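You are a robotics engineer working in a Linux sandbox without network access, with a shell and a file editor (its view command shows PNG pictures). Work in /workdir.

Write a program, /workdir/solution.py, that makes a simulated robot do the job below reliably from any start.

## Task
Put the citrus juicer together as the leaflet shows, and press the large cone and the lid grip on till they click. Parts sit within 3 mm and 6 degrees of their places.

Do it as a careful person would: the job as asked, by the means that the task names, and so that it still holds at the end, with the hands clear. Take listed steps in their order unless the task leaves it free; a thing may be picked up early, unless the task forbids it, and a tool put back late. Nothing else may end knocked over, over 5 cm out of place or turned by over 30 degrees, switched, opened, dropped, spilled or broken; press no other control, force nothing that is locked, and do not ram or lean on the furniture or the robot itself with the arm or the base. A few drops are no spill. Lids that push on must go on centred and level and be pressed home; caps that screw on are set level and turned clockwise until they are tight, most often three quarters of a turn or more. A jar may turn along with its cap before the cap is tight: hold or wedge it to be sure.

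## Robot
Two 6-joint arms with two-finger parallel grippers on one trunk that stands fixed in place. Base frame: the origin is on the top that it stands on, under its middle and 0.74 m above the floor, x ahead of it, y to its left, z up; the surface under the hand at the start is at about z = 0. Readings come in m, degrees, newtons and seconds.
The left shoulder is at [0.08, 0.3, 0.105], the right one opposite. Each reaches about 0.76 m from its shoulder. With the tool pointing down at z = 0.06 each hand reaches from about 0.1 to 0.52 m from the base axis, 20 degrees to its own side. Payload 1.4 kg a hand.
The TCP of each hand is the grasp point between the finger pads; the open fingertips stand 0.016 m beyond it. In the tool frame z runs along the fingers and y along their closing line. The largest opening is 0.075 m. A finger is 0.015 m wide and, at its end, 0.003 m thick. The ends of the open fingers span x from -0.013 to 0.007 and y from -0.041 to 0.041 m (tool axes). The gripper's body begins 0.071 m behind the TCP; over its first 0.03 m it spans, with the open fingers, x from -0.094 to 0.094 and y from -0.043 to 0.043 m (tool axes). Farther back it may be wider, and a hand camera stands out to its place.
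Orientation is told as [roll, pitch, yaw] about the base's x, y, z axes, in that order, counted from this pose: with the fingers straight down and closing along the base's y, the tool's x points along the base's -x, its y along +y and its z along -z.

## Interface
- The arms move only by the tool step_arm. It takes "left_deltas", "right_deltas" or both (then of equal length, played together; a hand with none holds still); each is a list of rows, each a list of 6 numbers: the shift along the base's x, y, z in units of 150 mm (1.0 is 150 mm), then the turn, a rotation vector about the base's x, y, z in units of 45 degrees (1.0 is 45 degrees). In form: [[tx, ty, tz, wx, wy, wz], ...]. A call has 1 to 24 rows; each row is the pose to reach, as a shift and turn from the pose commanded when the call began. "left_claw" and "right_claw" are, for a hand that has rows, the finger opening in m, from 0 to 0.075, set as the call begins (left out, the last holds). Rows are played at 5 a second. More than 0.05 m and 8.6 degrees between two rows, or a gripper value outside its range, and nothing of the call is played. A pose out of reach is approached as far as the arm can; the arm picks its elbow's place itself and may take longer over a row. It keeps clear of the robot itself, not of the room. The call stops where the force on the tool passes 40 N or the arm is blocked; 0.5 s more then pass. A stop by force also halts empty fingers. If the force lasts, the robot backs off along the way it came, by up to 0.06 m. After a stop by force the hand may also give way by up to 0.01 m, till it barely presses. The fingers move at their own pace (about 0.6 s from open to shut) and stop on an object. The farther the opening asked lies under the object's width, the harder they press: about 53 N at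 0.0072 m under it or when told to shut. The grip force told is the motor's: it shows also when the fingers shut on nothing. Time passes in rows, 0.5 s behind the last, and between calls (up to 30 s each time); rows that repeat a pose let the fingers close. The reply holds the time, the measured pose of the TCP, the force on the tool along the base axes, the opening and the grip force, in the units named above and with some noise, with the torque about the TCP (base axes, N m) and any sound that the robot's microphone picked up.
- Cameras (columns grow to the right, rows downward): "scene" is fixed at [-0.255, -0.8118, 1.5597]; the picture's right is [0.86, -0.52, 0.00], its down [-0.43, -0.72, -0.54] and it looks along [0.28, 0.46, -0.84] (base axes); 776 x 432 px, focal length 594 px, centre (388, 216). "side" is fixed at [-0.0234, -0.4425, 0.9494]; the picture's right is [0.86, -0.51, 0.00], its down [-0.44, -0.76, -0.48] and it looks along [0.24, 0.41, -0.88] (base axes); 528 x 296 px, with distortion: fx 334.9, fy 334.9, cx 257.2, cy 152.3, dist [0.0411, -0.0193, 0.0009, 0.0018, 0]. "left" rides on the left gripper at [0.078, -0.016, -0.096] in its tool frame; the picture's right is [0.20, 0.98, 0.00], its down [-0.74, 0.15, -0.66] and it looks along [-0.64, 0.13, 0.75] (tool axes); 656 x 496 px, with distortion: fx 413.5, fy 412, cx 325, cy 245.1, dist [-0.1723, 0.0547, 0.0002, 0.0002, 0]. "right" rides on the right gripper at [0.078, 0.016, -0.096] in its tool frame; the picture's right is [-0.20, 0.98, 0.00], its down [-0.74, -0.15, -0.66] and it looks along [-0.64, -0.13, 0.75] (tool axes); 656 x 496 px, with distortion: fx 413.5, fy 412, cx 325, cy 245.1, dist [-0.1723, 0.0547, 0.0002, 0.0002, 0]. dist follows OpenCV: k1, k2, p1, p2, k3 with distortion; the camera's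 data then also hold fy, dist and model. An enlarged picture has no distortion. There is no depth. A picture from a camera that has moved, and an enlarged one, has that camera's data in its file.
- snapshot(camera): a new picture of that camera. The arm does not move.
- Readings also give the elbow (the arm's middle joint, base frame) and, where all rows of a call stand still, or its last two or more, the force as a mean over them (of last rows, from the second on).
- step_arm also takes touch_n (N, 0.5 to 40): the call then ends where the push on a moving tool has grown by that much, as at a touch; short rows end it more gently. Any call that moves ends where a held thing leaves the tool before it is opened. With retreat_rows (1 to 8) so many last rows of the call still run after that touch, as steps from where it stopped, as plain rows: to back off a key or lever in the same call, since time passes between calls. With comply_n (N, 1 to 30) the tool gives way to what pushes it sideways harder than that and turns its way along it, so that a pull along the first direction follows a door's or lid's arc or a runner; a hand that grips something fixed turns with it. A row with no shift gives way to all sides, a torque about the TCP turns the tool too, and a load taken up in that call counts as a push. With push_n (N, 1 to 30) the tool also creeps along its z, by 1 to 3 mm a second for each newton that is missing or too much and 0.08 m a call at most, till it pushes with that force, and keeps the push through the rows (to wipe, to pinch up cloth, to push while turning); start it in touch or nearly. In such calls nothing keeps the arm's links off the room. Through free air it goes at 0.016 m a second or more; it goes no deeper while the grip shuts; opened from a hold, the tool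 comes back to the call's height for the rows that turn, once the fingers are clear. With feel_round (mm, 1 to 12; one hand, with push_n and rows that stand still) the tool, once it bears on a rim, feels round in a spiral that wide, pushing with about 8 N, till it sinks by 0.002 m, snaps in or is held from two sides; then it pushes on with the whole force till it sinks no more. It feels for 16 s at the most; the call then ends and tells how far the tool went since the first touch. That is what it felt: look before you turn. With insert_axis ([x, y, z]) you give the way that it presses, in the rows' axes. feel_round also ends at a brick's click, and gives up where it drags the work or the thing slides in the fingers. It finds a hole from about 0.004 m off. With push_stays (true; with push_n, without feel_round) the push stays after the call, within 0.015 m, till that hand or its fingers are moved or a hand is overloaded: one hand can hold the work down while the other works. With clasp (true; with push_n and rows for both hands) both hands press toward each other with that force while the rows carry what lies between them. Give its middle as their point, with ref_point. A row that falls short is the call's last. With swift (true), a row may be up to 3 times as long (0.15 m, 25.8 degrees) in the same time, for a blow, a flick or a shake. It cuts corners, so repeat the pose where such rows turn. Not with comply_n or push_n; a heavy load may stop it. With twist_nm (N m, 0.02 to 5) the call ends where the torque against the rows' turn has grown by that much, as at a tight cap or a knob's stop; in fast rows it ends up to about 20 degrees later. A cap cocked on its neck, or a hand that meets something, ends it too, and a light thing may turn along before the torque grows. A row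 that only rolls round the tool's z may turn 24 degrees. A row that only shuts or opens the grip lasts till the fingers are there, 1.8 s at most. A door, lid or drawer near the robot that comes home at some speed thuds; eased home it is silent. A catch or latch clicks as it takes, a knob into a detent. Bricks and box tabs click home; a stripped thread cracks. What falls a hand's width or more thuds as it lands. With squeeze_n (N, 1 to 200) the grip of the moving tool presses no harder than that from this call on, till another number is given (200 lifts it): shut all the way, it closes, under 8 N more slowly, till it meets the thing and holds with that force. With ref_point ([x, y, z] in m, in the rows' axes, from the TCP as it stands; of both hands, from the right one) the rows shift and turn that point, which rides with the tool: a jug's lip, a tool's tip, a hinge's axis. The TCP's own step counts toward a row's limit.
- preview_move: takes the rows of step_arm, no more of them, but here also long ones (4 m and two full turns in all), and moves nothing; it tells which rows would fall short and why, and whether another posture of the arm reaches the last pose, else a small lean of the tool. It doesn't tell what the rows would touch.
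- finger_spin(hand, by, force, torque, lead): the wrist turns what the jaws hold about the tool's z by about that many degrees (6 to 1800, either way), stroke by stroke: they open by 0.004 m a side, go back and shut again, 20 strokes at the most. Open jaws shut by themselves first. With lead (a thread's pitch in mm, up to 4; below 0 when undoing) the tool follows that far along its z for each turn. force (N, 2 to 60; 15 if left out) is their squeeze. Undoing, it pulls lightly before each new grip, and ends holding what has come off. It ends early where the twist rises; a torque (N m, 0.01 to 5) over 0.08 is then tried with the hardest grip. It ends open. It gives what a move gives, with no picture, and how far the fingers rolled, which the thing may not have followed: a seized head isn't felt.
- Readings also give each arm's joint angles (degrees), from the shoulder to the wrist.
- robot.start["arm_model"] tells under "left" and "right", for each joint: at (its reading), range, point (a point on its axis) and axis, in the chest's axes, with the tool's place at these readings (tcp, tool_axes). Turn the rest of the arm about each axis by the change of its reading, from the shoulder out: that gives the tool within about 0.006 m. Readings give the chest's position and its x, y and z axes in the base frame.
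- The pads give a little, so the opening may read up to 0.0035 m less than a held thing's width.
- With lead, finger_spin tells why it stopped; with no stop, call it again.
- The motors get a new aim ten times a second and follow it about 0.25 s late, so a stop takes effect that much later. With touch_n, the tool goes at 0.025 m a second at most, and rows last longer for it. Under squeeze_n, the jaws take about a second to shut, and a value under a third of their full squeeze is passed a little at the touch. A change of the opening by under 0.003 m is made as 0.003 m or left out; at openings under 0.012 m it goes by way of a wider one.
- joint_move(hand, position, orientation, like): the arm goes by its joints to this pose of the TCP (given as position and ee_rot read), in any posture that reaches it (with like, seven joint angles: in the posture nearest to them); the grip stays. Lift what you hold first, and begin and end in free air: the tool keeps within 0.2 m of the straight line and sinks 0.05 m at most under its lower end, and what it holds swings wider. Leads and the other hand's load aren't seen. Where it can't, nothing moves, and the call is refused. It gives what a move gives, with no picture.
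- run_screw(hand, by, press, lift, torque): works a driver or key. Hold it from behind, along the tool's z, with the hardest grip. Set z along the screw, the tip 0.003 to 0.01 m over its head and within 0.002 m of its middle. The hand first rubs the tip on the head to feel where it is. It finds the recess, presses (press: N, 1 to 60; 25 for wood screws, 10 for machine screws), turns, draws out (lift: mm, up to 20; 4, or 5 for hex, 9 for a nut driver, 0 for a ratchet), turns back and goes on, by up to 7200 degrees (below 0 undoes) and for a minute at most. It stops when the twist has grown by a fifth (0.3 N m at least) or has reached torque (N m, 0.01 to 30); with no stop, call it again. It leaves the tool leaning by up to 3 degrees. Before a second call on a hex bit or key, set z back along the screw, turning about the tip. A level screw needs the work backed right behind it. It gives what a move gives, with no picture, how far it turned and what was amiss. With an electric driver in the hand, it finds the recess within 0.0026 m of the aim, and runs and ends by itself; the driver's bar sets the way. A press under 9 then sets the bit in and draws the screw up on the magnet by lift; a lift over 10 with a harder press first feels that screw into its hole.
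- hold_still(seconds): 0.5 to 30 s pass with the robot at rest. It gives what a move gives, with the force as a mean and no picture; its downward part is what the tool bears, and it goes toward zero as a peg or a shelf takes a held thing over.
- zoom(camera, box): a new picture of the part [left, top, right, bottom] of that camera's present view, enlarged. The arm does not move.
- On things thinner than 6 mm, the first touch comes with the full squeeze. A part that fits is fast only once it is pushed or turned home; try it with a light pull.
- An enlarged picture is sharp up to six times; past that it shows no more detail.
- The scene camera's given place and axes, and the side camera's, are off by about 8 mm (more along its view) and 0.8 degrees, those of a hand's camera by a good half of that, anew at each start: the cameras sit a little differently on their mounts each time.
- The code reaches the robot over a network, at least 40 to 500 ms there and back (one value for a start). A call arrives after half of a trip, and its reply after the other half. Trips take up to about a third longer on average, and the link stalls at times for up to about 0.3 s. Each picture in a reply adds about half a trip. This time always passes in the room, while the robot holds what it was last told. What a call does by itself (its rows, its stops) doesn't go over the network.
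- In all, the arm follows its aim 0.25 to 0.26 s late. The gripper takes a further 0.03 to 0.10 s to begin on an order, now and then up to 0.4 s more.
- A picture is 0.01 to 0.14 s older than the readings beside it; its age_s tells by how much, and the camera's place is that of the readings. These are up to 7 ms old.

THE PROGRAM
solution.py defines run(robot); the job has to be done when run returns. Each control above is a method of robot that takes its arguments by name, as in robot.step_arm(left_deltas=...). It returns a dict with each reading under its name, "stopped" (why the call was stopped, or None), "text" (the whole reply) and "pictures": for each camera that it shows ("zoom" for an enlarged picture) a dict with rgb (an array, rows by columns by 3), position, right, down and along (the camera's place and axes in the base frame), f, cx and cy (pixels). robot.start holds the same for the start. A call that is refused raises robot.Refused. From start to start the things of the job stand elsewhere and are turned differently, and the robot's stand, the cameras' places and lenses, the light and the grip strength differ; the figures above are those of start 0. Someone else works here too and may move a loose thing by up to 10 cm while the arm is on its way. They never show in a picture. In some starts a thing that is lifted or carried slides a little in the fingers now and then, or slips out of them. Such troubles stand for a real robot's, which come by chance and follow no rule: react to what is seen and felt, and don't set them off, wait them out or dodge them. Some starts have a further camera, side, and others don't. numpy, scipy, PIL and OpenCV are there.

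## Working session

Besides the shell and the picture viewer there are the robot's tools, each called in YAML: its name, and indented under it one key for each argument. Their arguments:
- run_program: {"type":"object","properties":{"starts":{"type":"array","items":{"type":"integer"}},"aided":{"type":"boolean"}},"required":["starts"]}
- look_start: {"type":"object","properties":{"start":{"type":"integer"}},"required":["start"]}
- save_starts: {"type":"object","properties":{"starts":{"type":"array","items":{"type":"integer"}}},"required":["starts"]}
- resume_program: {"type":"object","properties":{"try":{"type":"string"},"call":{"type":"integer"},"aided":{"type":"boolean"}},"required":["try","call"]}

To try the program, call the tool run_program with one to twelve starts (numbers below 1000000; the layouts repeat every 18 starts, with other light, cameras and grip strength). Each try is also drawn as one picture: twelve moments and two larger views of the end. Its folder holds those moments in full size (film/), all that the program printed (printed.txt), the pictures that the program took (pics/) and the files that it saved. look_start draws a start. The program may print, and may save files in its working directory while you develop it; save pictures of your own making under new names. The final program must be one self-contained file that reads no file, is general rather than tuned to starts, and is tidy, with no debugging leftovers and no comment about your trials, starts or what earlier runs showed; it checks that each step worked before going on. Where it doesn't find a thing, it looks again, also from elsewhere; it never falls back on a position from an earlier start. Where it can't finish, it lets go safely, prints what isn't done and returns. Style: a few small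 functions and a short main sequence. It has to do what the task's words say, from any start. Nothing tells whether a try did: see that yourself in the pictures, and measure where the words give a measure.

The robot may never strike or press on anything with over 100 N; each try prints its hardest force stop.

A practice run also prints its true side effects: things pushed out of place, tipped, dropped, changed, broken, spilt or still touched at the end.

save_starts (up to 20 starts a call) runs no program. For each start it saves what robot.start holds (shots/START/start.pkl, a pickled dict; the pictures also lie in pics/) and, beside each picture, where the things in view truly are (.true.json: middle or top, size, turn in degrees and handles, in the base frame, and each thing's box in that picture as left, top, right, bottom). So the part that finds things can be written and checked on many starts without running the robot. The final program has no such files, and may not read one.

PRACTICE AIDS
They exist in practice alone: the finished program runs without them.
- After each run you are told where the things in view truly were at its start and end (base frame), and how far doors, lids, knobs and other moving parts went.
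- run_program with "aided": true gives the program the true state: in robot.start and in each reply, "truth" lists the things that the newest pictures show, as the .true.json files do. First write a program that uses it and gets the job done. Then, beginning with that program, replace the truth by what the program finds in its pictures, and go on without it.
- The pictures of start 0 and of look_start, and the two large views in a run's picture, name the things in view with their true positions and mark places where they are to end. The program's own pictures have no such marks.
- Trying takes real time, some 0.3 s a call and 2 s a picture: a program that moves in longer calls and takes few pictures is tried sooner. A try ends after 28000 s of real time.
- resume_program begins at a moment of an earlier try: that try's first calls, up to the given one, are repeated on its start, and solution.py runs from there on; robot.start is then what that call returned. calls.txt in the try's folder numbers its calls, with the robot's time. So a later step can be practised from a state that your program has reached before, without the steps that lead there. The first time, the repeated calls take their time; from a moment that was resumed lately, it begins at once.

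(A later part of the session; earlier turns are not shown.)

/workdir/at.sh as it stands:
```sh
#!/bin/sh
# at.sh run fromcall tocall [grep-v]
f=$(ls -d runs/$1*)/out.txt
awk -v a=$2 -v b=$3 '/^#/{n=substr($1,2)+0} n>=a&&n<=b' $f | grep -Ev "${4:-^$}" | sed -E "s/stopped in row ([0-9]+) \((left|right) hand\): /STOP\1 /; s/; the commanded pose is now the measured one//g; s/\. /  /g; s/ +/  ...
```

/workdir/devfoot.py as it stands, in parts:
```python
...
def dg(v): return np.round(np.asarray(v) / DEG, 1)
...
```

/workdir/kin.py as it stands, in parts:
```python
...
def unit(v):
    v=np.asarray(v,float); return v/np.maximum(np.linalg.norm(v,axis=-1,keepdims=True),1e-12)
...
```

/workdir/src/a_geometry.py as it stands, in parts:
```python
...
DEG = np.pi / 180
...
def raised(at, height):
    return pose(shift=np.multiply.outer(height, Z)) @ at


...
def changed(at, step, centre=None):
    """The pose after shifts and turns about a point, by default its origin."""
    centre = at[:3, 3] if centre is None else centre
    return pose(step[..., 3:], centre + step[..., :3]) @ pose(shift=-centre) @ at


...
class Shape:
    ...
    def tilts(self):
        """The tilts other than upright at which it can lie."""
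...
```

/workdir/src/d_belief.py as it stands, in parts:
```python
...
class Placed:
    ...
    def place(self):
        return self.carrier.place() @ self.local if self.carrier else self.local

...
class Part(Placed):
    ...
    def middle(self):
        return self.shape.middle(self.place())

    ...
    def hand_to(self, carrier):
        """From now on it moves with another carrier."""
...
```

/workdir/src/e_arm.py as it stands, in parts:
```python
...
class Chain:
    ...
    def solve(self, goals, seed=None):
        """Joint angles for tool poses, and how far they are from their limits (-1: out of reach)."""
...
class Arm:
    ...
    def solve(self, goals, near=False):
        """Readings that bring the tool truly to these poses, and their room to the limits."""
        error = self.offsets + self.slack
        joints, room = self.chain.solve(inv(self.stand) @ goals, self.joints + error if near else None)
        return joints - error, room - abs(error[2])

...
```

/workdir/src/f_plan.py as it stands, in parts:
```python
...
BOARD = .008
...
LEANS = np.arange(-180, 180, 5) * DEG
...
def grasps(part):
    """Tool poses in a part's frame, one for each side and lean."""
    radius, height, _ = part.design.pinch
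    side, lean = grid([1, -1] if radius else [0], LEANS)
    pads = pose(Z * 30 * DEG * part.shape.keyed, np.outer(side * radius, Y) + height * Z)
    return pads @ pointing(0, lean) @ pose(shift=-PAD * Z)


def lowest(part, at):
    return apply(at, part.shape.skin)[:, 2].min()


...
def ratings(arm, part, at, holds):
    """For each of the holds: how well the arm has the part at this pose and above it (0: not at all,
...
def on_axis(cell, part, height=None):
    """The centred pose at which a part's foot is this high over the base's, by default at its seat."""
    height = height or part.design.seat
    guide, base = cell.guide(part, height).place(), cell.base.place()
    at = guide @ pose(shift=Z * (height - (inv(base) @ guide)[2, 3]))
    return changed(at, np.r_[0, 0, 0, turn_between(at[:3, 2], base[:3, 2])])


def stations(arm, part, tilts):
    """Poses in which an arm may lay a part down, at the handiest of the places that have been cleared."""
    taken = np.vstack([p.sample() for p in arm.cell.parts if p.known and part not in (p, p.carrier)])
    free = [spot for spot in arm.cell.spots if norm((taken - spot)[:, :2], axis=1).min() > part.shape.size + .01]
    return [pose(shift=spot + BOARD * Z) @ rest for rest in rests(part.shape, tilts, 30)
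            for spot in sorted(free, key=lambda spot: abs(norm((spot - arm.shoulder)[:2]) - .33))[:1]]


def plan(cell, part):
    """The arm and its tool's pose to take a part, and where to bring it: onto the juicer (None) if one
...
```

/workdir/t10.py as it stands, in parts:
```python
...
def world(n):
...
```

```bash
cd /workdir && cat > t33.py <<'EOF'
from t10 import *
cell=world(int(sys.argv[1]))
for part in cell.steps[:-1]:
    cell.spots.append(part.middle()*[1,1,0]); part.local=on_axis(cell,part); cell.stack.append(part)
part=cell.steps[-1]; print(np.array(cell.spots)[:,:2])
holds, at = grasps(part), part.place()
takes, tools = map(np.array, zip(*[ratings(arm, part, at, holds) for arm in cell.arms]))
def sh(r): return ' '.join(f'{int(round(LEANS[i]/DEG))}:{r[i]:.2f}' for i in np.nonzero(r>.02)[0])
for a in (0,1): print('take',a,sh(takes[a])); print('juicer',a,sh(ratings(cell.arms[a], part, on_axis(cell, part), holds)[0]))
print(np.degrees(part.shape.tilts()))
ends=[end for arm in cell.arms for end in stations(arm, part, [np.pi/2])]
for e in ends:
    for a in (0,1):
        r=ratings(cell.arms[a],part,e,holds)[0]
        if r.max()>.02: print(e[:2,3],e[:2,2],a,sh(r*(abs(abs(LEANS)-np.pi/2)>25*DEG)))
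EOF
python t33.py 5 | cut -c1-220
```

```text
[[ 0.26  0.16]
 [ 0.26  0.35]
 [ 0.34  0.14]
 [ 0.29 -0.34]
 [ 0.47  0.19]
 [ 0.15 -0.13]
 [ 0.56  0.29]
 [ 0.43 -0.19]]
take 0 
juicer 0 35:0.38 40:0.81 45:0.77 50:0.72 55:0.28
take 1 -180:0.70 -175:0.69 -170:0.68 -165:0.64 -160:0.61 -155:0.57 -150:0.54 -145:0.50 -140:0.47 145:0.35 150:0.46 155:0.50 160:0.54 165:0.58 170:0.62 175:0.66
juicer 1 40:0.82 45:0.78 50:0.73 55:0.30
[ 90.    69.39 180.  ]
[0.33 0.14] [1. 0.] 0 120:0.84 125:0.79 130:0.74 135:0.69 140:0.54
[0.33 0.14] [1. 0.] 1 135:0.08 140:0.29
[0.34 0.13] [0.87 0.5 ] 0 -135:0.11 60:0.45 120:0.80 125:0.75 130:0.70 135:0.65 140:0.51
[0.34 0.13] [0.87 0.5 ] 1 120:0.75 125:0.72 130:0.68 135:0.64 140:0.33
[0.34 0.13] [0.5  0.87] 0 -60:0.73 -55:0.40 -50:0.05 45:0.08 50:0.58 55:0.77 60:0.81
[0.34 0.13] [0.5  0.87] 1 120:0.65 125:0.54 130:0.49 135:0.44 140:0.22
[0.34 0.13] [0. 1.] 0 -60:0.66 -55:0.75 -50:0.74 -45:0.69 -40:0.49 45:0.14 50:0.71 55:0.76 60:0.79
[0.35 0.13] [-0.5   0.87] 0 -60:0.87 -55:0.83 -50:0.79 -45:0.74 -40:0.53
[0.35 0.13] [-0.87  0.5 ] 0 -60:0.63 -55:0.80 -50:0.83 -45:0.78 -40:0.56
[0.35 0.13] [-0.87  0.5 ] 1 -55:0.09 -50:0.43 -45:0.43
[0.36 0.14] [-1.  0.] 0 -60:0.83 -55:0.79 -50:0.74 -45:0.69 -40:0.54
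[0.36 0.14] [-1.  0.] 1 -50:0.09 -45:0.35 -40:0.42
[0.35 0.14] [-0.87 -0.5 ] 0 -125:0.14 -120:0.58 -60:0.80 -55:0.75 -50:0.70 -45:0.58 -40:0.40 45:0.14 50:0.37 55:0.41 60:0.42
[0.35 0.14] [-0.87 -0.5 ] 1 -60:0.75 -55:0.72 -50:0.69 -45:0.58 -40:0.33
[0.35 0.15] [-0.5  -0.87] 0 -135:0.11 -130:0.70 -125:0.77 -120:0.78 120:0.76 125:0.60 130:0.24
[0.35 0.15] [-0.5  -0.87] 1 -60:0.50 -55:0.41 -50:0.39 -45:0.37 -40:0.22
[0.34 0.15] [-0. -1.] 0 -135:0.14 -130:0.70 -125:0.76 -120:0.79 120:0.04 125:0.51 130:0.70 135:0.70 140:0.49
[0.34 0.15] [ 0.5  -0.87] 0 120:0.35 125:0.83 130:0.79 135:0.74 140:0.53
[0.34 0.14] [ 0.87 -0.5 ] 0 120:0.08 125:0.53 130:0.75 135:0.71 140:0.56
[0.34 0.14] [ 0.87 -0.5 ] 1 135:0.27 140:0.25
[ 0.42 -0.19] [1. 0.] 0 130:0.57 135:0.58 140:0.46
[ 0.42 -0.19] [1. 0.] 1 120:0.88 125:0.85 130:0.81 135:0.76 140:0.55
[ 0.42 -0.2 ] [0.87 0.5 ] 1 120:0.88 125:0.85 130:0.81 135:0.77 140:0.54
[ 0.43 -0.2 ] [0.5  0.87] 1 120:0.84 125:0.81 130:0.77 135:0.72 140:0.50
[ 0.43 -0.2 ] [0. 1.] 1 -135:0.13 -130:0.69 -125:0.75 -120:0.78 120:0.80 125:0.76 130:0.72 135:0.66 140:0.42
[ 0.44 -0.2 ] [-0.5   0.87] 0 -55:0.47 -50:0.68 -45:0.57 -40:0.10
[ 0.44 -0.2 ] [-0.5   0.87] 1 
[ 0.44 -0.2 ] [-0.87  0.5 ] 0 -55:0.28 -50:0.70 -45:0.68 -40:0.43
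[ 0.44 -0.2 ] [-0.87  0.5 ] 1 -60:0.84 -55:0.80 -50:0.76 -45:0.72 -40:0.51
[ 0.44 -0.19] [-1.  0.] 0 -50:0.62 -45:0.58 -40:0.46
[ 0.44 -0.19] [-1.  0.] 1 -60:0.88 -55:0.85 -50:0.81 -45:0.76 -40:0.55
[ 0.44 -0.18] [-0.87 -0.5 ] 1 -60:0.88 -55:0.85 -50:0.81 -45:0.76 -40:0.54
[ 0.44 -0.18] [-0.5  -0.87] 1 -60:0.84 -55:0.81 -50:0.77 -45:0.72 -40:0.50
[ 0.43 -0.18] [-0. -1.] 1 -60:0.80 -55:0.76 -50:0.71 -45:0.66 -40:0.42 45:0.13 50:0.69 55:0.75 60:0.78
[ 0.43 -0.18] [ 0.5  -0.87] 0 130:0.67 135:0.64 140:0.18
[ 0.43 -0.18] [ 0.5  -0.87] 1 120:0.15
[ 0.42 -0.18] [ 0.87 -0.5 ] 0 125:0.14 130:0.25 135:0.67 140:0.43
[ 0.42 -0.18] [ 0.87 -0.5 ] 1 120:0.84 125:0.80 130:0.76 135:0.72 140:0.52
```

```bash
cd /workdir && cat > t34.py <<'EOF'
from t10 import *
cell=world(5)
for part in cell.steps[:-1]:
    cell.spots.append(part.middle()*[1,1,0]); part.local=on_axis(cell,part); cell.stack.append(part)
part=cell.steps[-1]
arm,tool,wished=plan(cell,part); print(arm.side,dg(np.arccos(-tool[2,2])),wished[:3,3],wished[:3,2])
hold=inv(part.place())@tool
arm.joints=arm.solve(tool)[0]; part.hand_to(arm); arm.load=part
hinge = unit(np.cross(Z, wished[:3, 2]))
for yaw in (-15,0,15):
  o=[]
  for angle in (-30,-25,-20,-15,-10,0,10,15,20,25,30):
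    at=changed(wished, np.r_[0, 0, 0, hinge * angle * DEG]); at=changed(at,np.r_[0,0,0,Z*yaw*DEG]); at=raised(at, BOARD - lowest(part, at))
    o.append(f"{angle}:{ratings(arm,part,at,hold[None])[0][0]:.2f}")
  print(yaw,*o)
EOF
python t34.py; python - <<'EOF'
import pickle,glob,numpy as np
# depth innovations of in-hand / stack fits per part
from collections import defaultdict
D=defaultdict(list)
for f in sorted(glob.glob('/workdir/runs/02[23]*/out.txt')):
    import re
    for l in open(f):
        m=re.match(r'\s+p\d+ [lr] ([a-z ]+): ok ([\d.]+) n(\d+) inn \[\s*(\S+)\s+(\S+)\s+(\S+)\s*\] \S+ sd ([\d.]+)',l)
        if m and 'true' in l and int(m[3])>100 and float(m[7])<6: D[f[14:17],m[1]].append(float(m[6]))
for k in sorted(D,key=lambda k:k[::-1]): print(k,len(D[k]),np.round(np.mean(D[k]),2),np.round(np.std(D[k]),2))
EOF
```

```text
right 30.0 [0.34 0.13 0.02] [0.5  0.87 0.  ]
-15 -30:0.00 -25:0.00 -20:0.00 -15:0.00 -10:0.00 0:0.00 10:0.30 15:0.72 20:0.69 25:0.59 30:0.55
0 -30:0.00 -25:0.00 -20:0.00 -15:0.00 -10:0.00 0:0.00 10:0.20 15:0.08 20:0.05 25:0.08 30:0.47
15 -30:0.00 -25:0.00 -20:0.00 -15:0.00 -10:0.00 0:0.00 10:0.00 15:0.00 20:0.00 25:0.00 30:0.00
('022', 'base') 145 -0.06 1.01
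('023', 'base') 208 0.03 1.44
('022', 'collar') 50 1.04 0.74
('023', 'collar') 138 0.88 0.7
('022', 'jug') 122 0.41 1.27
('023', 'jug') 299 0.5 1.44
('022', 'large cone') 55 0.84 0.82
('023', 'large cone') 146 0.9 0.89
('022', 'lid') 90 -0.16 1.05
('023', 'lid') 242 -0.4 0.96
('022', 'lid grip') 39 4.26 2.64
('023', 'lid grip') 125 4.93 3.35
('022', 'pulp disc') 50 -0.04 0.5
('023', 'pulp disc') 123 -0.06 0.79
('022', 'shaft') 10 1.63 3.14
('023', 'shaft') 19 1.68 2.12
('022', 'small cone') 78 2.85 2.59
('023', 'small cone') 191 2.14 2.13
('022', 'strainer') 157 0.86 1.03
('023', 'strainer') 384 0.7 1.07
```

```bash
cd /workdir && W=150 ./at.sh 023_start63 130 172 'base:|shaft:' | sed -E 's/err \[[^]]*\]//' | head -90
```

```text
#130 t354 r n13 [366.4 -186.7 275.3] F [0 -1 2] w 75.0 
#131 t357 r n13 [301 -3.5 261.2] F [1 0 2] w 75.0 
 p60 l jug: ok 0.40 inn [-0.1 -0.1 -0.1] 0.2  tilt 0.8/0 true [0.3 -1.6 182.2]
 p61 r jug: ok 0.50 inn [-1.5 -1.2 0.3] 0.4  tilt 0.6/0 true [0.3 -1.6 182.2]
 misfit shaft 0.1 [0.1 0 -0.1] [-0.2 -0.1]
== line_up left 
 p62 l jug: ok 0.39 inn [0 0.1 -0.4] 0.1  tilt 0.7/0 true [0.3 -1.6 182.2]
 p63 r jug: ok 0.50 inn [-0.3 -0.1 0.5] 0.2  tilt 0.6/0 true [0.3 -1.6 182.2]
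#137 t362 l n9 [435.5 65.9 219.9] F [1 -1 -3] w 34.4 load [1 -0.5 165.6] [-0.6 0.1] 
#138 t364 l n7 [435.1 65.5 220.3] F [0 -1 -2] w 34.4 load [0.7 -0.9 166] [-0.7 0.1] 
#139 t366 l n7 [435 65.3 220.6] F [1 -1 -1] w 34.4 load [0.6 -1.1 166.3] [-0.7 0.1] 
#140 t368 l n7 [435.1 65.4 221] F [2 -2 -1] w 34.4 load [0.7 -1.1 166.7] [-0.8 0.2] 
#141 t370 l n7 [435.3 65.6 221.1] F [2 -2 0] w 34.4 load [1 -0.9 166.8] [-0.8 0.2] 
#142 t372 l n7 [435.3 65.7 221.1] F [2 0 -1] w 34.4 load [1 -0.8 166.8] [-0.8 0.2] 
 p64 l jug: ok 0.36 inn [0.2 -0.1 -0.5] 0.3  tilt 1.1/1 true [0.3 -1.6 166.2]
 p65 r jug: ok 0.48 inn [-0.3 -0.7 0.2] 0.2  tilt 0.9/1 true [0.3 -1.6 166.2]
#145 t376 l n7 [433.2 66.9 219.3] F [0 0 -2] w 34.4 load [-1.7 1.1 164.9] [-0.2 -0.2] 
#146 t378 l n7 [433.2 67 219.8] F [3 -1 0] w 34.4 load [-1.7 1 165.4] [-0.3 -0.1] 
#147 t380 l n7 [433.2 67 219.9] F [3 -1 0] w 34.4 load [-1.7 1 165.5] [-0.3 -0.1] 
#148 t382 l n7 [433.2 67 219.9] F [1 -1 -1] w 34.4 load [-1.7 1 165.5] [-0.3 -0.1] 
#149 t384 l n7 [433.1 66.9 220] F [2 -2 -2] w 34.4 load [-1.8 0.9 165.6] [-0.3 -0.1] 
#150 t386 l n7 [433.1 66.9 220.1] F [2 -2 -1] w 34.4 load [-1.7 0.9 165.7] [-0.4 -0.1] 
== lower left 
#151 t388 l n9 [434.1 66.6 216.4] F [-1 0 -3] w 34.4 load [-1.2 1 162] [0.1 -0.4] 
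#152 t390 l n9 [436.2 64.5 198.7] F [2 -1 -1] w 34.4 load [0.9 -1.4 144.3] [0.2 -0.1] 
#153 t393 l n9 [437 65.3 181.7] F [2 -1 0] w 34.4 load [1.7 -0.5 127.2] [0.1 -0.1] 
#154 t395 l n9 [436.4 65 164.7] F [1 -2 -2] w 34.4 load [1 -0.6 110.3] [0.3 -0.2] 
#155 t398 l n9 [436.4 64.4 148.2] F [2 -2 -1] w 34.4 load [1.2 -1.3 93.7] [-0 -0.] 
#156 t400 l n9 [436.2 64.5 132.6] F [3 -2 0] w 34.4 load [0.9 -1 78.1] [0.1 -0.1] 
#157 t403 l n9 [437.5 64.3 129.4] F [1 -2 2] w 34.4 load [3.5 -2.2 75.1] [-1.3 0.9] 
 p66 l jug: ok 0.40 inn [0.1 -0.2 -0.3] 0.2  tilt 1.5/1 true [3.3 -1.6 75.2]
 p67 r jug: ok 0.43 inn [-0.3 -1.5 4.2] 0.2  tilt 1.6/1 true [3.3 -1.6 75.2]
 misfit jug 22.2 [3.4 -2.5 20.3] [-1.1 0.9]
== line_up left 
 p68 l jug: ok 0.39 inn [-0 -0.1 -0.4] 0.1  tilt 1.6/1 true [3.3 -1.6 75.2]
 p69 r jug: ok 0.45 inn [-0.4 -1.5 3.7] 0.3  tilt 1.6/1 true [3.3 -1.6 75.2]
#162 t408 l n8 [435.8 65.8 137.6] F [0 0 -3] w 34.4 load [1.7 -0.2 83.1] [-0.9 0.3] 
#163 t410 l n6 [435.7 65.1 137.7] F [0 -1 -2] w 34.4 load [1.5 -1 83.2] [-0.9 0.4] 
#164 t411 l n6 [435.7 65 137.6] F [1 -1 -2] w 34.4 load [1.5 -1.1 83.1] [-0.9 0.4] 
#165 t413 l n6 [435.6 65 137.6] F [0 0 -2] w 34.4 load [1.4 -1.1 83.1] [-0.9 0.4] 
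#166 t415 l n6 [435.6 65 137.6] F [0 0 -2] w 34.4 load [1.4 -1.1 83.1] [-0.9 0.4] 
#167 t417 l n6 [435.6 65 137.6] F [0 -1 -3] w 34.4 load [1.4 -1.1 83.1] [-0.9 0.4] 
 p70 l jug: ok 0.37 inn [-0 0.1 -0.6] 0.1  tilt 1.1/1 true [1 -0.8 83.2]
 p71 r jug: ok 0.39 inn [0 0 -0.] 0.3  tilt 1.2/1 true [1 -0.8 83.2]
#170 t420 l n6 [435.6 65.4 137.3] F [0 0 -3] w 34.4 load [1.1 -0.7 82.9] [-0.9 0.5] 
#171 t422 l n6 [435.6 65.3 137.4] F [1 0 -2] w 34.4 load [1.1 -0.8 83] [-0.9 0.5] 
#172 t423 l n6 [435.4 65 137.4] F [1 -1 -2] w 34.4 load [0.9 -1.1 83] [-0.9 0.5] 
```

```bash
cd /workdir && W=150 ./at.sh 023_start63 173 216 'base:|shaft:|jug: ok|line_up' | sed -E 's/err \[[^]]*\]//' | cut -c1-110; for s in 57 71; do echo $s; awk '/== plan jug/{f=1} f&&/== lower/{g=1} /== plan collar/{exit} g' runs/023_start$s/out.txt | grep '^#\|lower\|misfit' | sed -E 's/ +/ /g; s/\[ /[/g' | cut -d' ' -f1,4,8- | head -36; done
```

```text
#173 t425 l n6 [436 66.3 137.1] F [0 0 -2] w 34.4 load [1.7 0.5 82.7] [-1 0.4] 
#174 t427 l n6 [435.4 65.4 137.3] F [0 0 -2] w 34.4 load [0.8 -0.6 82.9] [-0.9 0.6] 
#175 t429 l n6 [435.3 65.4 137.3] F [1 0 -2] w 34.4 load [0.8 -0.7 82.9] [-0.9 0.5] 
== lower left 
#176 t431 l n10 [435.5 65.1 131.3] F [-2 1 -3] w 34.4 load [0.4 -0.5 76.9] [-0.2 0.1] 
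#177 t434 l n9 [440.4 62.4 128.7] F [0 0 1] w 34.4 load [6.5 -4 74.4] [-1.6 1.1] 
 misfit jug 22.5 [6.1 -4.5 20.6] [-1.2 0.9]
#182 t438 l n9 [436 64.8 135] F [1 -1 -2] w 34.4 load [1.1 -1.1 80.7] [-0.5 0.3] 
#183 t440 l n7 [436.2 64.9 135.1] F [1 -1 -2] w 34.4 load [1.3 -1 80.8] [-0.5 0.3] 
#184 t442 l n7 [436.2 64.7 135.3] F [1 0 -3] w 34.4 load [1.3 -1.3 81] [-0.6 0.4] 
#185 t444 l n7 [436.3 64.8 135.5] F [1 -1 -2] w 34.4 load [1.4 -1.2 81.2] [-0.6 0.4] 
#186 t446 l n7 [436.4 65.1 135.6] F [1 -1 -2] w 34.4 load [1.5 -0.8 81.3] [-0.6 0.4] 
#187 t448 l n7 [436.6 65.3 135.7] F [2 -2 -1] w 34.4 load [1.7 -0.6 81.4] [-0.6 0.4] 
#190 t451 l n6 [436.1 65.2 135] F [1 -1 -2] w 34.4 load [1.3 -1 80.6] [-0.5 0.4] 
#191 t453 l n7 [436.2 65.4 135.2] F [1 -1 -2] w 34.4 load [1.4 -0.8 80.8] [-0.5 0.4] 
#192 t455 l n7 [436.3 65.2 135.3] F [1 -1 -1] w 34.4 load [1.5 -1 80.9] [-0.5 0.4] 
#193 t457 l n7 [436.3 65.1 135.3] F [0 -1 -3] w 34.4 load [1.5 -1.1 80.9] [-0.5 0.4] 
#194 t459 l n7 [436.3 65 135.5] F [0 0 -3] w 34.4 load [1.6 -1.2 81.1] [-0.6 0.5] 
#195 t461 l n6 [436.3 65 135.6] F [-1 -1 -2] w 34.4 load [1.6 -1.2 81.2] [-0.6 0.5] 
== lower left 
#196 t464 l n9 [436.5 64.3 131] F [0 -1 -3] w 34.4 load [1.3 -1.5 76.4] [-0.1 0.1] 
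#197 t466 l n9 [438.4 64 129.2] F [0 0 2] w 34.4 load [4.6 -2.7 74.8] [-1.6 1] 
 misfit jug 23.1 [4.5 -3.3 20.5] [-1.6 1.1]
#202 t470 l n8 [435.3 65.1 139.4] F [2 0 -1] w 34.4 load [0.9 -1 85.1] [-1 0.5] 
#203 t472 l n6 [435.4 65.3 139.3] F [0 0 -2] w 34.4 load [1.1 -0.7 85] [-1.1 0.4] 
#206 t476 l n7 [435.6 65.6 138.9] F [0 1 -1] w 34.4 load [1.2 -0.4 84.6] [-1 0.4] 
#207 t477 l n6 [435.6 65.7 138.8] F [0 -1 -2] w 34.4 load [1.2 -0.3 84.5] [-1 0.4] 
#208 t479 l n6 [435.6 65.6 138.8] F [0 0 -1] w 34.4 load [1.2 -0.4 84.5] [-1 0.4] 
#209 t481 l n6 [435.6 65.6 138.8] F [-2 1 -2] w 34.4 load [1.2 -0.4 84.5] [-1 0.4] 
#210 t483 l n6 [435.7 65.8 138.8] F [0 1 -2] w 34.4 load [1.3 -0.2 84.5] [-1 0.4] 
#211 t485 l n6 [435.7 65.6 138.8] F [-1 0 -2] w 34.4 load [1.3 -0.4 84.5] [-1 0.4] 
== lower left 
#212 t487 l n11 [436.3 65.5 131.6] F [-1 1 -3] w 34.4 load [1.2 0 77.2] [-0.2 -0] 
#213 t490 l n9 [440 63.5 128.9] F [2 -1 2] w 34.4 load [6.2 -2.9 74.6] [-1.6 1] 
 misfit jug 22.8 [6 -3.4 20.4] [-1.5 0.9]
#216 t495 l n19 [440.1 63.4 237.9] F [2 -1 0] w 34.4 load [6.8 -3.7 183.7] [-2.1 1.1] 
!! SETBACK the jug does not go on
== lay_down left
57
== 
#126 n10 F [0 1 -1] w 34.6 load [2.7 0.4 162.1] [-0.1 0.1] 
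#127 n10 F [3 -3 0] w 34.6 load [1.9 -0.4 146.7] [0.1 -0.1] 
#128 n9 F [3 -2 0] w 34.6 load [2.5 -1.5 130.2] [0. -0.1] 
#129 n9 F [1 0 -3] w 34.6 load [1.4 -0.7 114.1] [0. 0.1] 
#130 n9 F [-1 1 -3] w 34.6 load [1. -0.1 98.8] [0.1 0. ] 
#131 n9 F [1 -1 -1] w 34.6 load [1.4 -1.3 84. ] [0. 0.2] 
#132 n9 F [0 -1 -2] w 34.6 load [2.2 -1.6 71.7] [-0.5 0.4] 
#133 n9 F [1 -1 3] w 34.6 load [5.2 -7.5 71.9] [-1.6 2. ] 
 22.3 [-1.6 1.4]
#138 n8 F [0 1 -2] w 34.6 load [-0.1 -1.9 87.3] [-1. 1.5] 
#139 n8 F [1 -1 -2] w 34.6 load [-0.7 -2.2 85.2] [-0.8 1.2] 
#140 n7 F [0 0 -1] w 34.6 load [-0.9 -2.4 85. ] [-0.8 1.2] 
#141 n7 F [0 0 -2] w 34.6 load [-0.5 -2.1 84.9] [-0.8 1.2] 
#142 n7 F [2 -1 -1] w 34.6 load [-0.4 -1.9 84.9] [-0.9 1.2] 
#143 n7 F [0 0 -1] w 34.6 load [-0.9 -2.3 84.7] [-0.8 1.2] 
#146 n7 F [-2 1 -4] w 34.6 load [-2.2 -1.7 81.6] [-0.6 0.9] 
#147 n7 F [0 1 -2] w 34.6 load [0.3 -0.1 81.8] [-1.1 0.6] 
== 
#148 n10 F [-1 1 -3] w 34.6 load [0.6 0.2 75.6] [-0.6 -0.2] 
#149 n9 F [0 0 -2] w 34.6 load [0.9 -0.4 63.9] [-0.3 0.4] 
#150 n9 F [1 1 -1] w 34.6 load [-0.5 -0.6 55.3] [-0.4 0.4] 
#151 n7 F [0 0 0] w 34.6 load [1.1 -0.7 55.4] [-0.5 0.6] 
 0.6 [-0.5 0.4]
#154 n2 F [0 0 0] w 34.6 load [-1.1 -0.3 54. ] [-0.4 0.4] 
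#155 n6 F [1 0 1] w 54.6 
#156 n21 F [1 -2 1] w 54.6 
 0.6 [-0.6 0.1]
#159 n14 F [1 -1 3] w 74.6 
#160 n14 F [0 1 1] w 74.6 
#161 n22 F [1 -1 -1] w 74.9 
71
== 
#149 n10 F [-2 1 -4] w 34.5 load [3.6 -0.5 161. ] [-0.3 -0.3] 
#150 n9 F [1 -1 -1] w 34.5 load [2.7 -0.3 145.4] [-0.2 -0.2] 
#151 n9 F [-1 -1 -2] w 34.5 load [1.7 -1.6 128.2] [0. -0.1] 
#152 n9 F [0 -1 -2] w 34.5 load [1.4 -0.9 112.7] [-0.1 -0.1] 
#153 n9 F [4 -4 0] w 34.5 load [0.5 -1.3 94.9] [0.4 -0.1] 
#154 n9 F [3 -2 0] w 34.5 load [0.9 -1. 78.5] [0.1 -0.1] 
#155 n9 F [0 -2 4] w 34.5 load [3.8 -3. 76.3] [-1.3 1. ] 
 22.4 [-1.1 1. ]
#160 n8 F [1 0 -4] w 34.5 load [0.2 -1.4 81.4] [-0.6 0.4] 
#161 n7 F [1 -2 -1] w 34.5 load [0.3 -1.4 81.6] [-0.6 0.4] 
#162 n7 F [1 -1 -2] w 34.5 load [0. -1.9 81.7] [-0.6 0.4] 
#163 n7 F [1 -3 0] w 34.5 load [-0.3 -2.1 82.3] [-0.7 0.5] 
#164 n6 F [0 0 -4] w 34.5 load [0.9 -0.3 82. ] [-1. -0.] 
#167 n6 F [-1 1 -4] w 34.5 load [0.5 0.4 82.1] [-1.1 0.4] 
#168 n6 F [-1 0 -2] w 34.5 load [0.9 0.2 82.3] [-1.2 0.5] 
#169 n6 F [0 0 -2] w 34.5 load [0.8 0.3 82.4] [-1.2 0.5] 
#170 n6 F [1 0 -1] w 34.5 load [0.6 0. 82.4] [-1.1 0.7] 
== 
#171 n10 F [-1 0 -3] w 34.5 load [0.8 0.3 78.1] [-0.7 0.4] 
#172 n9 F [0 -1 2] w 34.5 load [4.7 -3.9 76. ] [-1.5 1.1] 
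 22.6 [-1.3 0.8]
#177 n9 F [0 0 -4] w 34.5 load [0.4 -0.1 81. ] [-0.7 0.3] 
#178 n7 F [1 -1 -2] w 34.5 load [0.4 -0.5 81.3] [-0.8 0.3] 
#179 n7 F [1 -1 -2] w 34.5 load [0.9 0.1 81.5] [-0.8 0.3] 
#180 n7 F [3 -2 -2] w 34.5 load [1.2 0.4 81.7] [-0.9 0.4] 
#181 n7 F [2 -2 -2] w 34.5 load [1.1 0.4 82. ] [-0.9 0.4] 
#182 n6 ] F [1 0 -1] w 34.5 load [0.3 -0.5 81.8] [-0.8 0.5] 
#185 n6 F [2 -2 -2] w 34.5 load [0.1 -0.6 81.6] [-0.6 0.4] 
== 
#186 n9 F [-1 2 -1] w 34.5 load [0.1 -0.5 80.1] [-0.4 0.4] 
#187 n9 F [0 -1 -3] w 34.5 load [0.1 -0.8 70.5] [-0.6 0.3] 
#188 n9 F [1 -1 -1] w 34.5 load [0.3 -0. 62.5] [-0.4 0.4] 
#189 n9 F [0 0 -1] w 34.5 load [0.9 -0.2 56. ] [-0.6 0.4] 
#190 n7 F [2 -1 2] w 34.5 load [0.6 -0.6 56. ] [-0.6 0.4] 
 1.9 [-0.5 0.5]
```

```bash
cd /workdir && cat > st1.py <<'EOF'
import glob,re,sys,numpy as np
from collections import defaultdict
D=defaultdict(list)
for f in sorted(glob.glob(f'runs/{sys.argv[1]}*/out.txt')):
    name=None; low=False; prev=None
    for l in open(f):
        if l.startswith('== plan'): name=' '.join(l.split(' tilt ')[0].split()[2:-1])
        if l.startswith('== lower'): low=True; k=0
        elif l.startswith('== twist') or l.startswith('   p'): low=False
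        m=re.match(r'#\d+ t\d+ (\w) n\d+ \[([^\]]*)\].*load \[([^\]]*)\]',l)
        if m:
            p=np.array(m[2].split(),float); q=np.array(m[3].split(),float); r=p[:2]-[80,300 if m[1]=='l' else -300]; r/=np.linalg.norm(r)
            rt=np.array([q[:2]@r,(r[0]*q[1]-r[1]*q[0])*(1 if m[1]=='l' else -1)])
            if low:
                if k==0: D[name,'0 lined'].append(prt); D[name,'1 nudge'].append(np.r_[rt,prev[2]-q[2]])
                elif prev[2]-q[2]>10: D[name,'2 free'].append(np.r_[rt,prev[2]-q[2]])
                k+=1
            prev=q; prt=np.r_[rt,0]
for k in sorted(D): print(k,len(D[k]),np.round(np.mean(D[k],0),1),np.round(np.std(D[k],0),1))
EOF
python st1.py '02[23]'; grep -n "inv(cell.base.place()) @ arm.load" devfoot.py | cut -c1-80
```

```text
('collar', '0 lined') 20 [-0.5  0.6  0. ] [1.  0.6 0. ]
('collar', '1 nudge') 20 [0.3 0.6 5.9] [1.2 0.7 2.5]
('collar', '2 free') 50 [ 1.1  0.6 16.4] [0.7 0.9 1.9]
('jug', '0 lined') 27 [0.1 0.7 0. ] [0.9 1.  0. ]
('jug', '1 nudge') 27 [0.6 0.9 4.7] [1.1 1.1 2. ]
('jug', '2 free') 123 [ 1.4  0.4 15.6] [0.7 0.6 1.6]
('large cone', '0 lined') 17 [0.3 2.4 0. ] [1.3 1.  0. ]
('large cone', '1 nudge') 17 [1.9 2.5 8.9] [1.4 1.2 2.1]
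('large cone', '2 free') 34 [ 1.8  2.1 15.6] [0.9 1.  1.5]
('lid', '0 lined') 18 [-0.2  1.3  0. ] [0.8 0.6 0. ]
('lid', '1 nudge') 18 [1.  1.4 8.3] [1.  0.5 2.7]
('lid grip', '0 lined') 16 [0.1 1.6 0. ] [1.3 1.2 0. ]
('lid grip', '1 nudge') 16 [2.4 1.7 7.2] [1.7 1.3 1.7]
('lid grip', '2 free') 10 [ 3.2  1.6 11. ] [1.1 1.1 0.8]
('pulp disc', '0 lined') 17 [-0.2  0.7  0. ] [0.9 1.2 0. ]
('pulp disc', '1 nudge') 17 [0.6 0.9 7.6] [1.4 1.  1.7]
('pulp disc', '2 free') 34 [ 0.7  0.6 16.3] [0.7 0.9 1.2]
('shaft', '0 lined') 18 [-0.   0.1  0. ] [0.6 0.4 0. ]
('shaft', '1 nudge') 18 [-0.5 -0.   6.4] [0.4 0.5 3. ]
('shaft', '2 free') 18 [-0.1  0.1 15.5] [0.5 0.7 2. ]
('small cone', '0 lined') 17 [0.7 0.9 0. ] [0.7 1.1 0. ]
('small cone', '1 nudge') 17 [1.7 1.  7.6] [0.8 1.  1.9]
('small cone', '2 free') 8 [ 1.3  0.5 16.2] [0.8 1.2 0.5]
('strainer', '0 lined') 17 [-0.3  0.7  0. ] [1.3 1.  0. ]
('strainer', '1 nudge') 17 [0.8 0.8 7.1] [1.5 1.2 2.7]
('strainer', '2 free') 38 [ 0.6 -0.1 15.9] [0.7 0.7 2.2]
35:            l = inv(cell.base.place()) @ arm.load.place(); rel = f'load {mm(l
```

```bash
cd /workdir && for s in 64 69; do echo $s; awk '/== plan collar/{f=1} f&&/== line_up/{g=1} /== release/{if(g)exit} g' runs/023_start$s/out.txt | grep -v 'jug:\|base:' | sed -E 's/ +/ /g; s/\[ /[/g; s/err \[[^]]*\]//; s/^(#[0-9]+) t[0-9]+ . (n[0-9]+) \[[^]]*\]/\1 \2/; s/ n[0-9]+ inn/ inn/' | awk '/^#/{last=$0; if(low)print; next} {if(last&&!low)print last; last=""; low=/lower/; print}' | cut -c1-110 | head -48; done; W=170 ./at.sh 023_start64 388 400
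```

```text
64
== line_up left 
 p80 l shaft: ok 0.71 inn [0. -0.2 0.6] 0.1 sd 0.6  tilt 0.2/0 true [0. 0. 54.5] yaw -28.4/-148.0
 p80 l collar: ok 0.82 inn [-0. 0.1 0.8] 0.5 sd 1.2  tilt 4.9/5 true [-1. 1. 183.1]
 p81 r shaft: ok 0.65 inn [-0. -0.2 0.1] 0.2 sd 0.7  tilt 0.3/0 true [0. 0. 54.5] yaw -28.3/-148.0
 p81 r collar: ok 0.85 inn [0.5 -0.3 0.6] 0.7 sd 0.9  tilt 5.1/5 true [-1. 1. 183.1]
#197 n7 F [-1 0 -1] w 44.0 load [0.8 0.5 161. ] [-1. 0.4] 
 p82 l shaft: ok 0.78 inn [-0. 0. 0.5] 0.1 sd 0.6  tilt 0.2/0 true [0. 0. 54.5] yaw -28.3/-148.0
 p82 l collar: ok 0.80 inn [0.1 0.1 0.9] 0.2 sd 1.1  tilt 1.3/2 true [0. 0. 161.1]
 p83 r shaft: ok 0.74 inn [-0. -0. 0.1] 0.1 sd 0.6  tilt 0.3/0 true [0. 0. 54.5] yaw -28.4/-148.0
 p83 r collar: ok 0.84 inn [-0. -0.4 0.9] 0.5 sd 0.9  tilt 1.4/2 true [0. 0. 161.1]
#205 n7 F [0 -1 0] w 44.0 load [-1.1 2.8 158.3] [-0.4 -0. ] 
== lower left 
#206 n8 F [-4 2 -3] w 44.0 load [-1.7 2.5 156.5] [-0.1 -0.1] 
#207 n9 F [-2 2 0] w 44.0 load [5.2 -1.2 153.4] [-2. 1.1] 
 p84 l shaft: ok 0.60 inn [-0.7 -0. 0.7] 0.6 sd 0.6  tilt 0.2/4 true [2. -2. 54.5] yaw -28.3/-146.0
 p84 l collar: ok 0.77 inn [0. 0. 0.5] 0.1 sd 1.1  tilt 2.5/3 true [3. -2. 154.1]
 p85 r shaft: ok 0.68 inn [-0.9 0.1 0.2] 0.9 sd 0.5  tilt 0.1/1 true [1. -1. 54.5] yaw -28.3/-147.0
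 p85 r collar: ok 0.85 inn [0.8 -0.6 0. ] 0.3 sd 0.9  tilt 2.6/3 true [3. -2. 153.1]
 misfit collar 52.2 [3.4 1.1 51.3] [-2.2 -0.7]
== line_up left 
 p86 l shaft: ok 0.75 inn [0. 0.7 0.3] 0.2 sd 0.4  tilt 0.1/1 true [1. -1. 54.5] yaw -28.2/-147.0
 p86 l collar: ok 0.76 inn [0. 0.1 0.9] 0.1 sd 1.1  tilt 2.3/3 true [2. -2. 153.1]
 p87 r shaft: ok 0.65 inn [-0.6 0. 0.1] 0.8 sd 0.5  tilt 0.1/1 true [1. -1. 54.5] yaw -28.2/-147.0
 p87 r collar: ok 0.88 inn [-0.2 -0.1 0.6] 0.5 sd 0.8  tilt 2.4/3 true [2. -2. 153.1]
#215 n6 F [2 -1 2] w 44.0 load [0.5 0.3 162. ] [-1. 0.4] 
 p88 l shaft: ok 0.69 inn [-0.1 -0. 0.5] 0.2 sd 0.6  tilt 0.1/1 true [1. -1. 54.5] yaw -28.2/-147.0
 p88 l collar: ok 0.83 inn [-0. -0.1 0.3] 0.2 sd 1.1  tilt 1.3/1 true [0. 1. 161.1]
 p89 r shaft: ok 0.73 inn [-0.5 0. 0.1] 0.9 sd 0.4  tilt 0.2/1 true [1. -1. 54.5] yaw -28.2/-147.0
 p89 r collar: ok 0.83 inn [0.2 -0.5 0.5] 0.6 sd 0.9  tilt 1.4/1 true [0. 1. 161.1]
#223 n7 F [1 -1 0] w 44.0 load [1.5 0.6 157.4] [-0.9 0.4] 
== lower left 
#224 n8 F [1 -2 -1] w 44.0 load [0.7 1.2 154.7] [-0.6 0.2] 
#225 n9 F [-4 2 2] w 44.0 load [5.5 -1.4 153. ] [-2.3 1.3] 
 p90 l shaft: ok 0.62 inn [-0.4 0.2 0.6] 0.4 sd 0.6  tilt 0.2/4 true [2. -2. 54.5] yaw -28.2/-146.0
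 p90 l collar: ok 0.79 inn [0. 0. 0.5] 0.1 sd 1.1  tilt 2.8/3 true [3. -3. 154.1]
 p91 r shaft: NO 0.25 inn [-0.6 0.1 0. ] 0.6 sd 0.4  tilt 0.2/4 true [2. -2. 54.5] yaw -28.2/-146.0
 p91 r collar: ok 0.88 inn [0.2 -0. 0.3] 0.3 sd 0.9  tilt 2.9/3 true [3. -3. 154.1]
 misfit collar 52.2 [4.7 1. 51.2] [-2.5 -0.6]
== line_up left 
 p92 l shaft: ok 0.61 inn [-0.3 0.2 0.5] 0.4 sd 0.4  tilt 0.2/4 true [2. -2. 54.5] yaw -28.1/-146.0
 p92 l collar: ok 0.80 inn [-0. -0. 0.3] 0.1 sd 1.1  tilt 2.8/3 true [3. -3. 154.1]
 p93 r shaft: NO 0.25 inn [-0.6 0.1 0. ] 0.5 sd 0.4  tilt 0.2/4 true [2. -2. 54.5] yaw -28.1/-146.0
 p93 r collar: ok 0.89 inn [0.2 -0. 0.3] 0.3 sd 0.8  tilt 2.9/3 true [3. -3. 154.1]
#230 n7 F [0 0 -1] w 44.0 load [0.9 0.3 163. ] [-0.8 0.3] 
 p94 l shaft: ok 0.77 inn [0.2 0. 0.3] 0.1 sd 0.6  tilt 0.2/0 true [-1. 0. 54.5] yaw -28.1/-147.0
 p94 l collar: ok 0.81 inn [-0. -0. 0.3] 0.2 sd 1.1  tilt 1.2/1 true [0. 1. 163.1]
 p95 r shaft: ok 0.73 inn [0.9 -0.1 -0. ] 0.4 sd 0.4  tilt 0.1/0 true [-1. 0. 54.5] yaw -28.1/-147.0
 p95 r collar: ok 0.81 inn [0.3 -0.3 0.1] 0.5 sd 0.9  tilt 1.3/1 true [0. 1. 163.1]
69
== line_up left 
 p73 l shaft: ok 0.76 inn [-0.1 0.1 0. ] 0.2 sd 0.6  tilt 0.3/0 true [1. 0. 54.5] yaw 39.0/-82.0
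 p73 l collar: ok 0.88 inn [-0. 0.1 0.3] 0.2 sd 1.1  tilt 0.3/0 true [1. 0. 181.1]
 p74 r shaft: ok 0.71 inn [-0. -0.2 0.2] 0.0 sd 0.6  tilt 0.3/0 true [1. 0. 54.5] yaw 39.0/-82.0
 p74 r collar: ok 0.81 inn [0.3 -0.5 1. ] 0.7 sd 0.8  tilt 0.6/0 true [1. 0. 181.1]
#186 n6 F [0 -1 0] w 43.9 load [-0.4 1. 158.3] [-0.3 -0. ] 
 p75 l shaft: ok 0.86 inn [0.1 0. -0. ] 0.0 sd 0.6  tilt 0.3/0 true [1. 0. 54.5] yaw 39.0/-82.0
 p75 l collar: ok 0.88 inn [-0. 0. 0.1] 0.2 sd 1.1  tilt 0.1/0 true [0. 1. 158.1]
 p76 r shaft: ok 0.83 inn [-0.1 -0. 0.2] 0.1 sd 0.6  tilt 0.3/0 true [1. 0. 54.5] yaw 39.0/-82.0
 p76 r collar: ok 0.74 inn [-0.1 -0.4 1. ] 0.5 sd 0.9  tilt 0.1/0 true [0. 1. 158.1]
#194 n6 F [2 -1 1] w 43.9 load [1. -0.5 161.2] [-0.9 0.5] 
== lower left 
#195 n10 F [-4 3 -2] w 43.9 load [2. -0.6 155.5] [-0.3 -0. ] 
#196 n9 F [-2 1 2] w 43.9 load [6.4 -5.8 154.7] [-2.3 2. ] 
 p77 l shaft: ok 0.74 inn [-0.3 -0. 0.6] 0.6 sd 0.6  tilt 0.3/3 true [2. -2. 54.5] yaw 39.1/-81.0
 p77 l collar: ok 0.86 inn [0. 0.1 -0.1] 0.2 sd 1.1  tilt 2.9/3 true [6. -6. 155.1]
 p78 r shaft: NO 0.20 inn [-0.1 0. -0. ] 0.4 sd 0.5  tilt 0.3/3 true [2. -2. 54.5] yaw 39.1/-81.0
 p78 r collar: ok 0.81 inn [0.4 -0.3 0.9] 0.5 sd 0.9  tilt 3.0/3 true [6. -6. 155.1]
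 misfit collar 54.4 [6.4 5.7 53.3] [-1.9 -2.3]
== line_up left 
 p79 l shaft: ok 0.72 inn [-0.1 0. 0.5] 0.4 sd 0.5  tilt 0.3/3 true [2. -2. 54.5] yaw 39.1/-81.0
 p79 l collar: ok 0.88 inn [-0. 0. 0.1] 0.2 sd 1.1  tilt 2.9/3 true [6. -6. 155.1]
 p80 r shaft: NO 0.20 inn [-0.2 0. 0. ] 0.4 sd 0.5  tilt 0.3/3 true [2. -2. 54.5] yaw 39.2/-81.0
 p80 r collar: ok 0.80 inn [0. -0.5 0.9] 0.5 sd 0.8  tilt 3.0/3 true [6. -6. 155.1]
#201 n8 F [-1 1 -2] w 43.9 load [-0.9 0.2 164.2] [-0.8 0.7] 
 p81 l shaft: ok 0.84 inn [0.3 0. 0. ] 0.2 sd 0.6  tilt 0.3/0 true [0. 0. 54.5] yaw 39.2/-81.0
 p81 l collar: ok 0.86 inn [0. 0. 0.] 0.2 sd 1.1  tilt 0.9/1 true [-1. 0. 164.1]
 p82 r shaft: ok 0.86 inn [0.4 -0.1 0.1] 0.1 sd 0.4  tilt 0.3/0 true [0. 0. 54.5] yaw 39.2/-81.0
 p82 r collar: ok 0.74 inn [-0.2 -0.6 0.9] 0.4 sd 0.8  tilt 1.0/1 true [-1. 0. 164.1]
#205 n6 F [0 1 0] w 43.9 load [0.1 0.3 160.4] [-0.6 -0.1] 
== lower left 
#206 n9 F [0 1 0] w 43.9 load [0.4 -0.2 157. ] [-0.3 -0.4] 
#207 n10 F [1 -1 0] w 43.9 load [0.9 -1.9 139.5] [0.2 -0.1] 
#208 n9 F [1 0 -1] w 43.9 load [1.3 -1.5 121.3] [0.3 -0.3] 
#209 n9 F [1 0 0] w 43.9 load [1.1 -1.2 109.4] [-0.2 -0.1] 
#210 n9 F [-1 1 2] w 43.9 load [0.9 -1.4 102.1] [-0.6 0.3] 
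#211 n7 F [0 -1 2] w 43.9 load [1.4 -0.9 102.1] [-0.6 0.4] 
 p83 l collar: ok 0.86 inn [0. 0. -0.1] 0.2 sd 1.1  tilt 0.8/1 true [1. -1. 102.1]
 p84 r collar: ok 0.84 inn [1. 0.4 0.8] 0.3 sd 0.9  tilt 0.8/1 true [1. -1. 102.1]
 misfit collar 0.7 [1.4 -0.2 -0.1] [-0.4 -0.6]
#388 t811 l n10 [452.1 4.1 182.4] F [-1 1 3] w 39.7 load [6.1 -0.8 159.7] [-1.9 1] 
== twist 10.0
#389 t814 l n10 [449.5 5.4 165] F [3 -3 2] w 39.7 load [2.5 1.6 142.1] [0.4 -0.4] 
#390 t816 l n7 [450.1 5.1 162.6] F [1 0 2] w 39.7 load [3.5 1.2 139.7] [-0.4 0.2] 
 p144 l pulp disc: ok 0.74 inn [0.3 0.2 -1] 0.1 err [-5 -0.6 0.2] tilt 0.3/0 true [1 0 123.2]
 p144 l small cone: ok 0.74 inn [-0.2 -0.1 0.7] 0.4 err [-3.2 -0.4 0.5] tilt 0.6/1 true [0 0 139.4]
 p145 r pulp disc: ok 0.84 inn [-0.5 -0.1 -0] 0.3 err [-4.9 -0.6 0.2] tilt 0.3/0 true [1 0 123.2]
 p145 r small cone: ok 0.67 inn [0.4 -0.3 1.1] 0.2 err [-3.4 -0.3 0.6] tilt 0.7/1 true [0 0 139.4]
 misfit small cone 0.4 [-0.7 -0.2 -0.1] [0.5 -0.1]
== release left base
#393 t817 l n2 [450.7 5.4 162.5] F [-2 0 -1] w 39.7 load [4.2 1.4 139.5] [-0.6 -0] 
#394 t819 l n6 [450.4 5.2 162.6] F [1 0 0] w 50.5 
!! SETBACK a pose is out of reach
#395 t821 l n6 [450.4 5.2 162.6] F [0 0 1] w 70.7 
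#396 t823 l n10 [450.3 5.7 192.5] F [0 0 -1] w 70.7 
#397 t828 l n18 [254.7 161.8 295.9] F [1 -1 2] w 74.7 
#398 t833 l n18 [285.4 386.6 294.2] F [-1 -1 -1] w 74.7 
#399 t835 r n10 [352 -71.1 261.6] F [-2 -1 -3] w 75.0 
 p146 l pulp disc: NO 0.00 inn [0 0 0.] 0.0 err [-4.9 -0.6 0.2] tilt 0.3/0 true [1 0 123.2]
 p146 l small cone: NO 0.00 inn [0 0 0.] 0.0 err [-4.4 0.2 0.8] tilt 0.8/0 true [1 0 139.4]
 p147 r pulp disc: ok 0.88 inn [0.9 -0.4 -1.2] 0.1 err [-5 -0.6 0.2] tilt 0.3/0 true [1 0 123.2]
 p147 r small cone: ok 0.68 inn [-0.1 -1.8 3.7] 0.3 err [-3.2 1 -0.6] tilt 0.4/0 true [1 0 139.4]
 misfit small cone 1.2 [-2 -1.3 -1.3] [0.2 -0]
== seek 
== examine large cone
```

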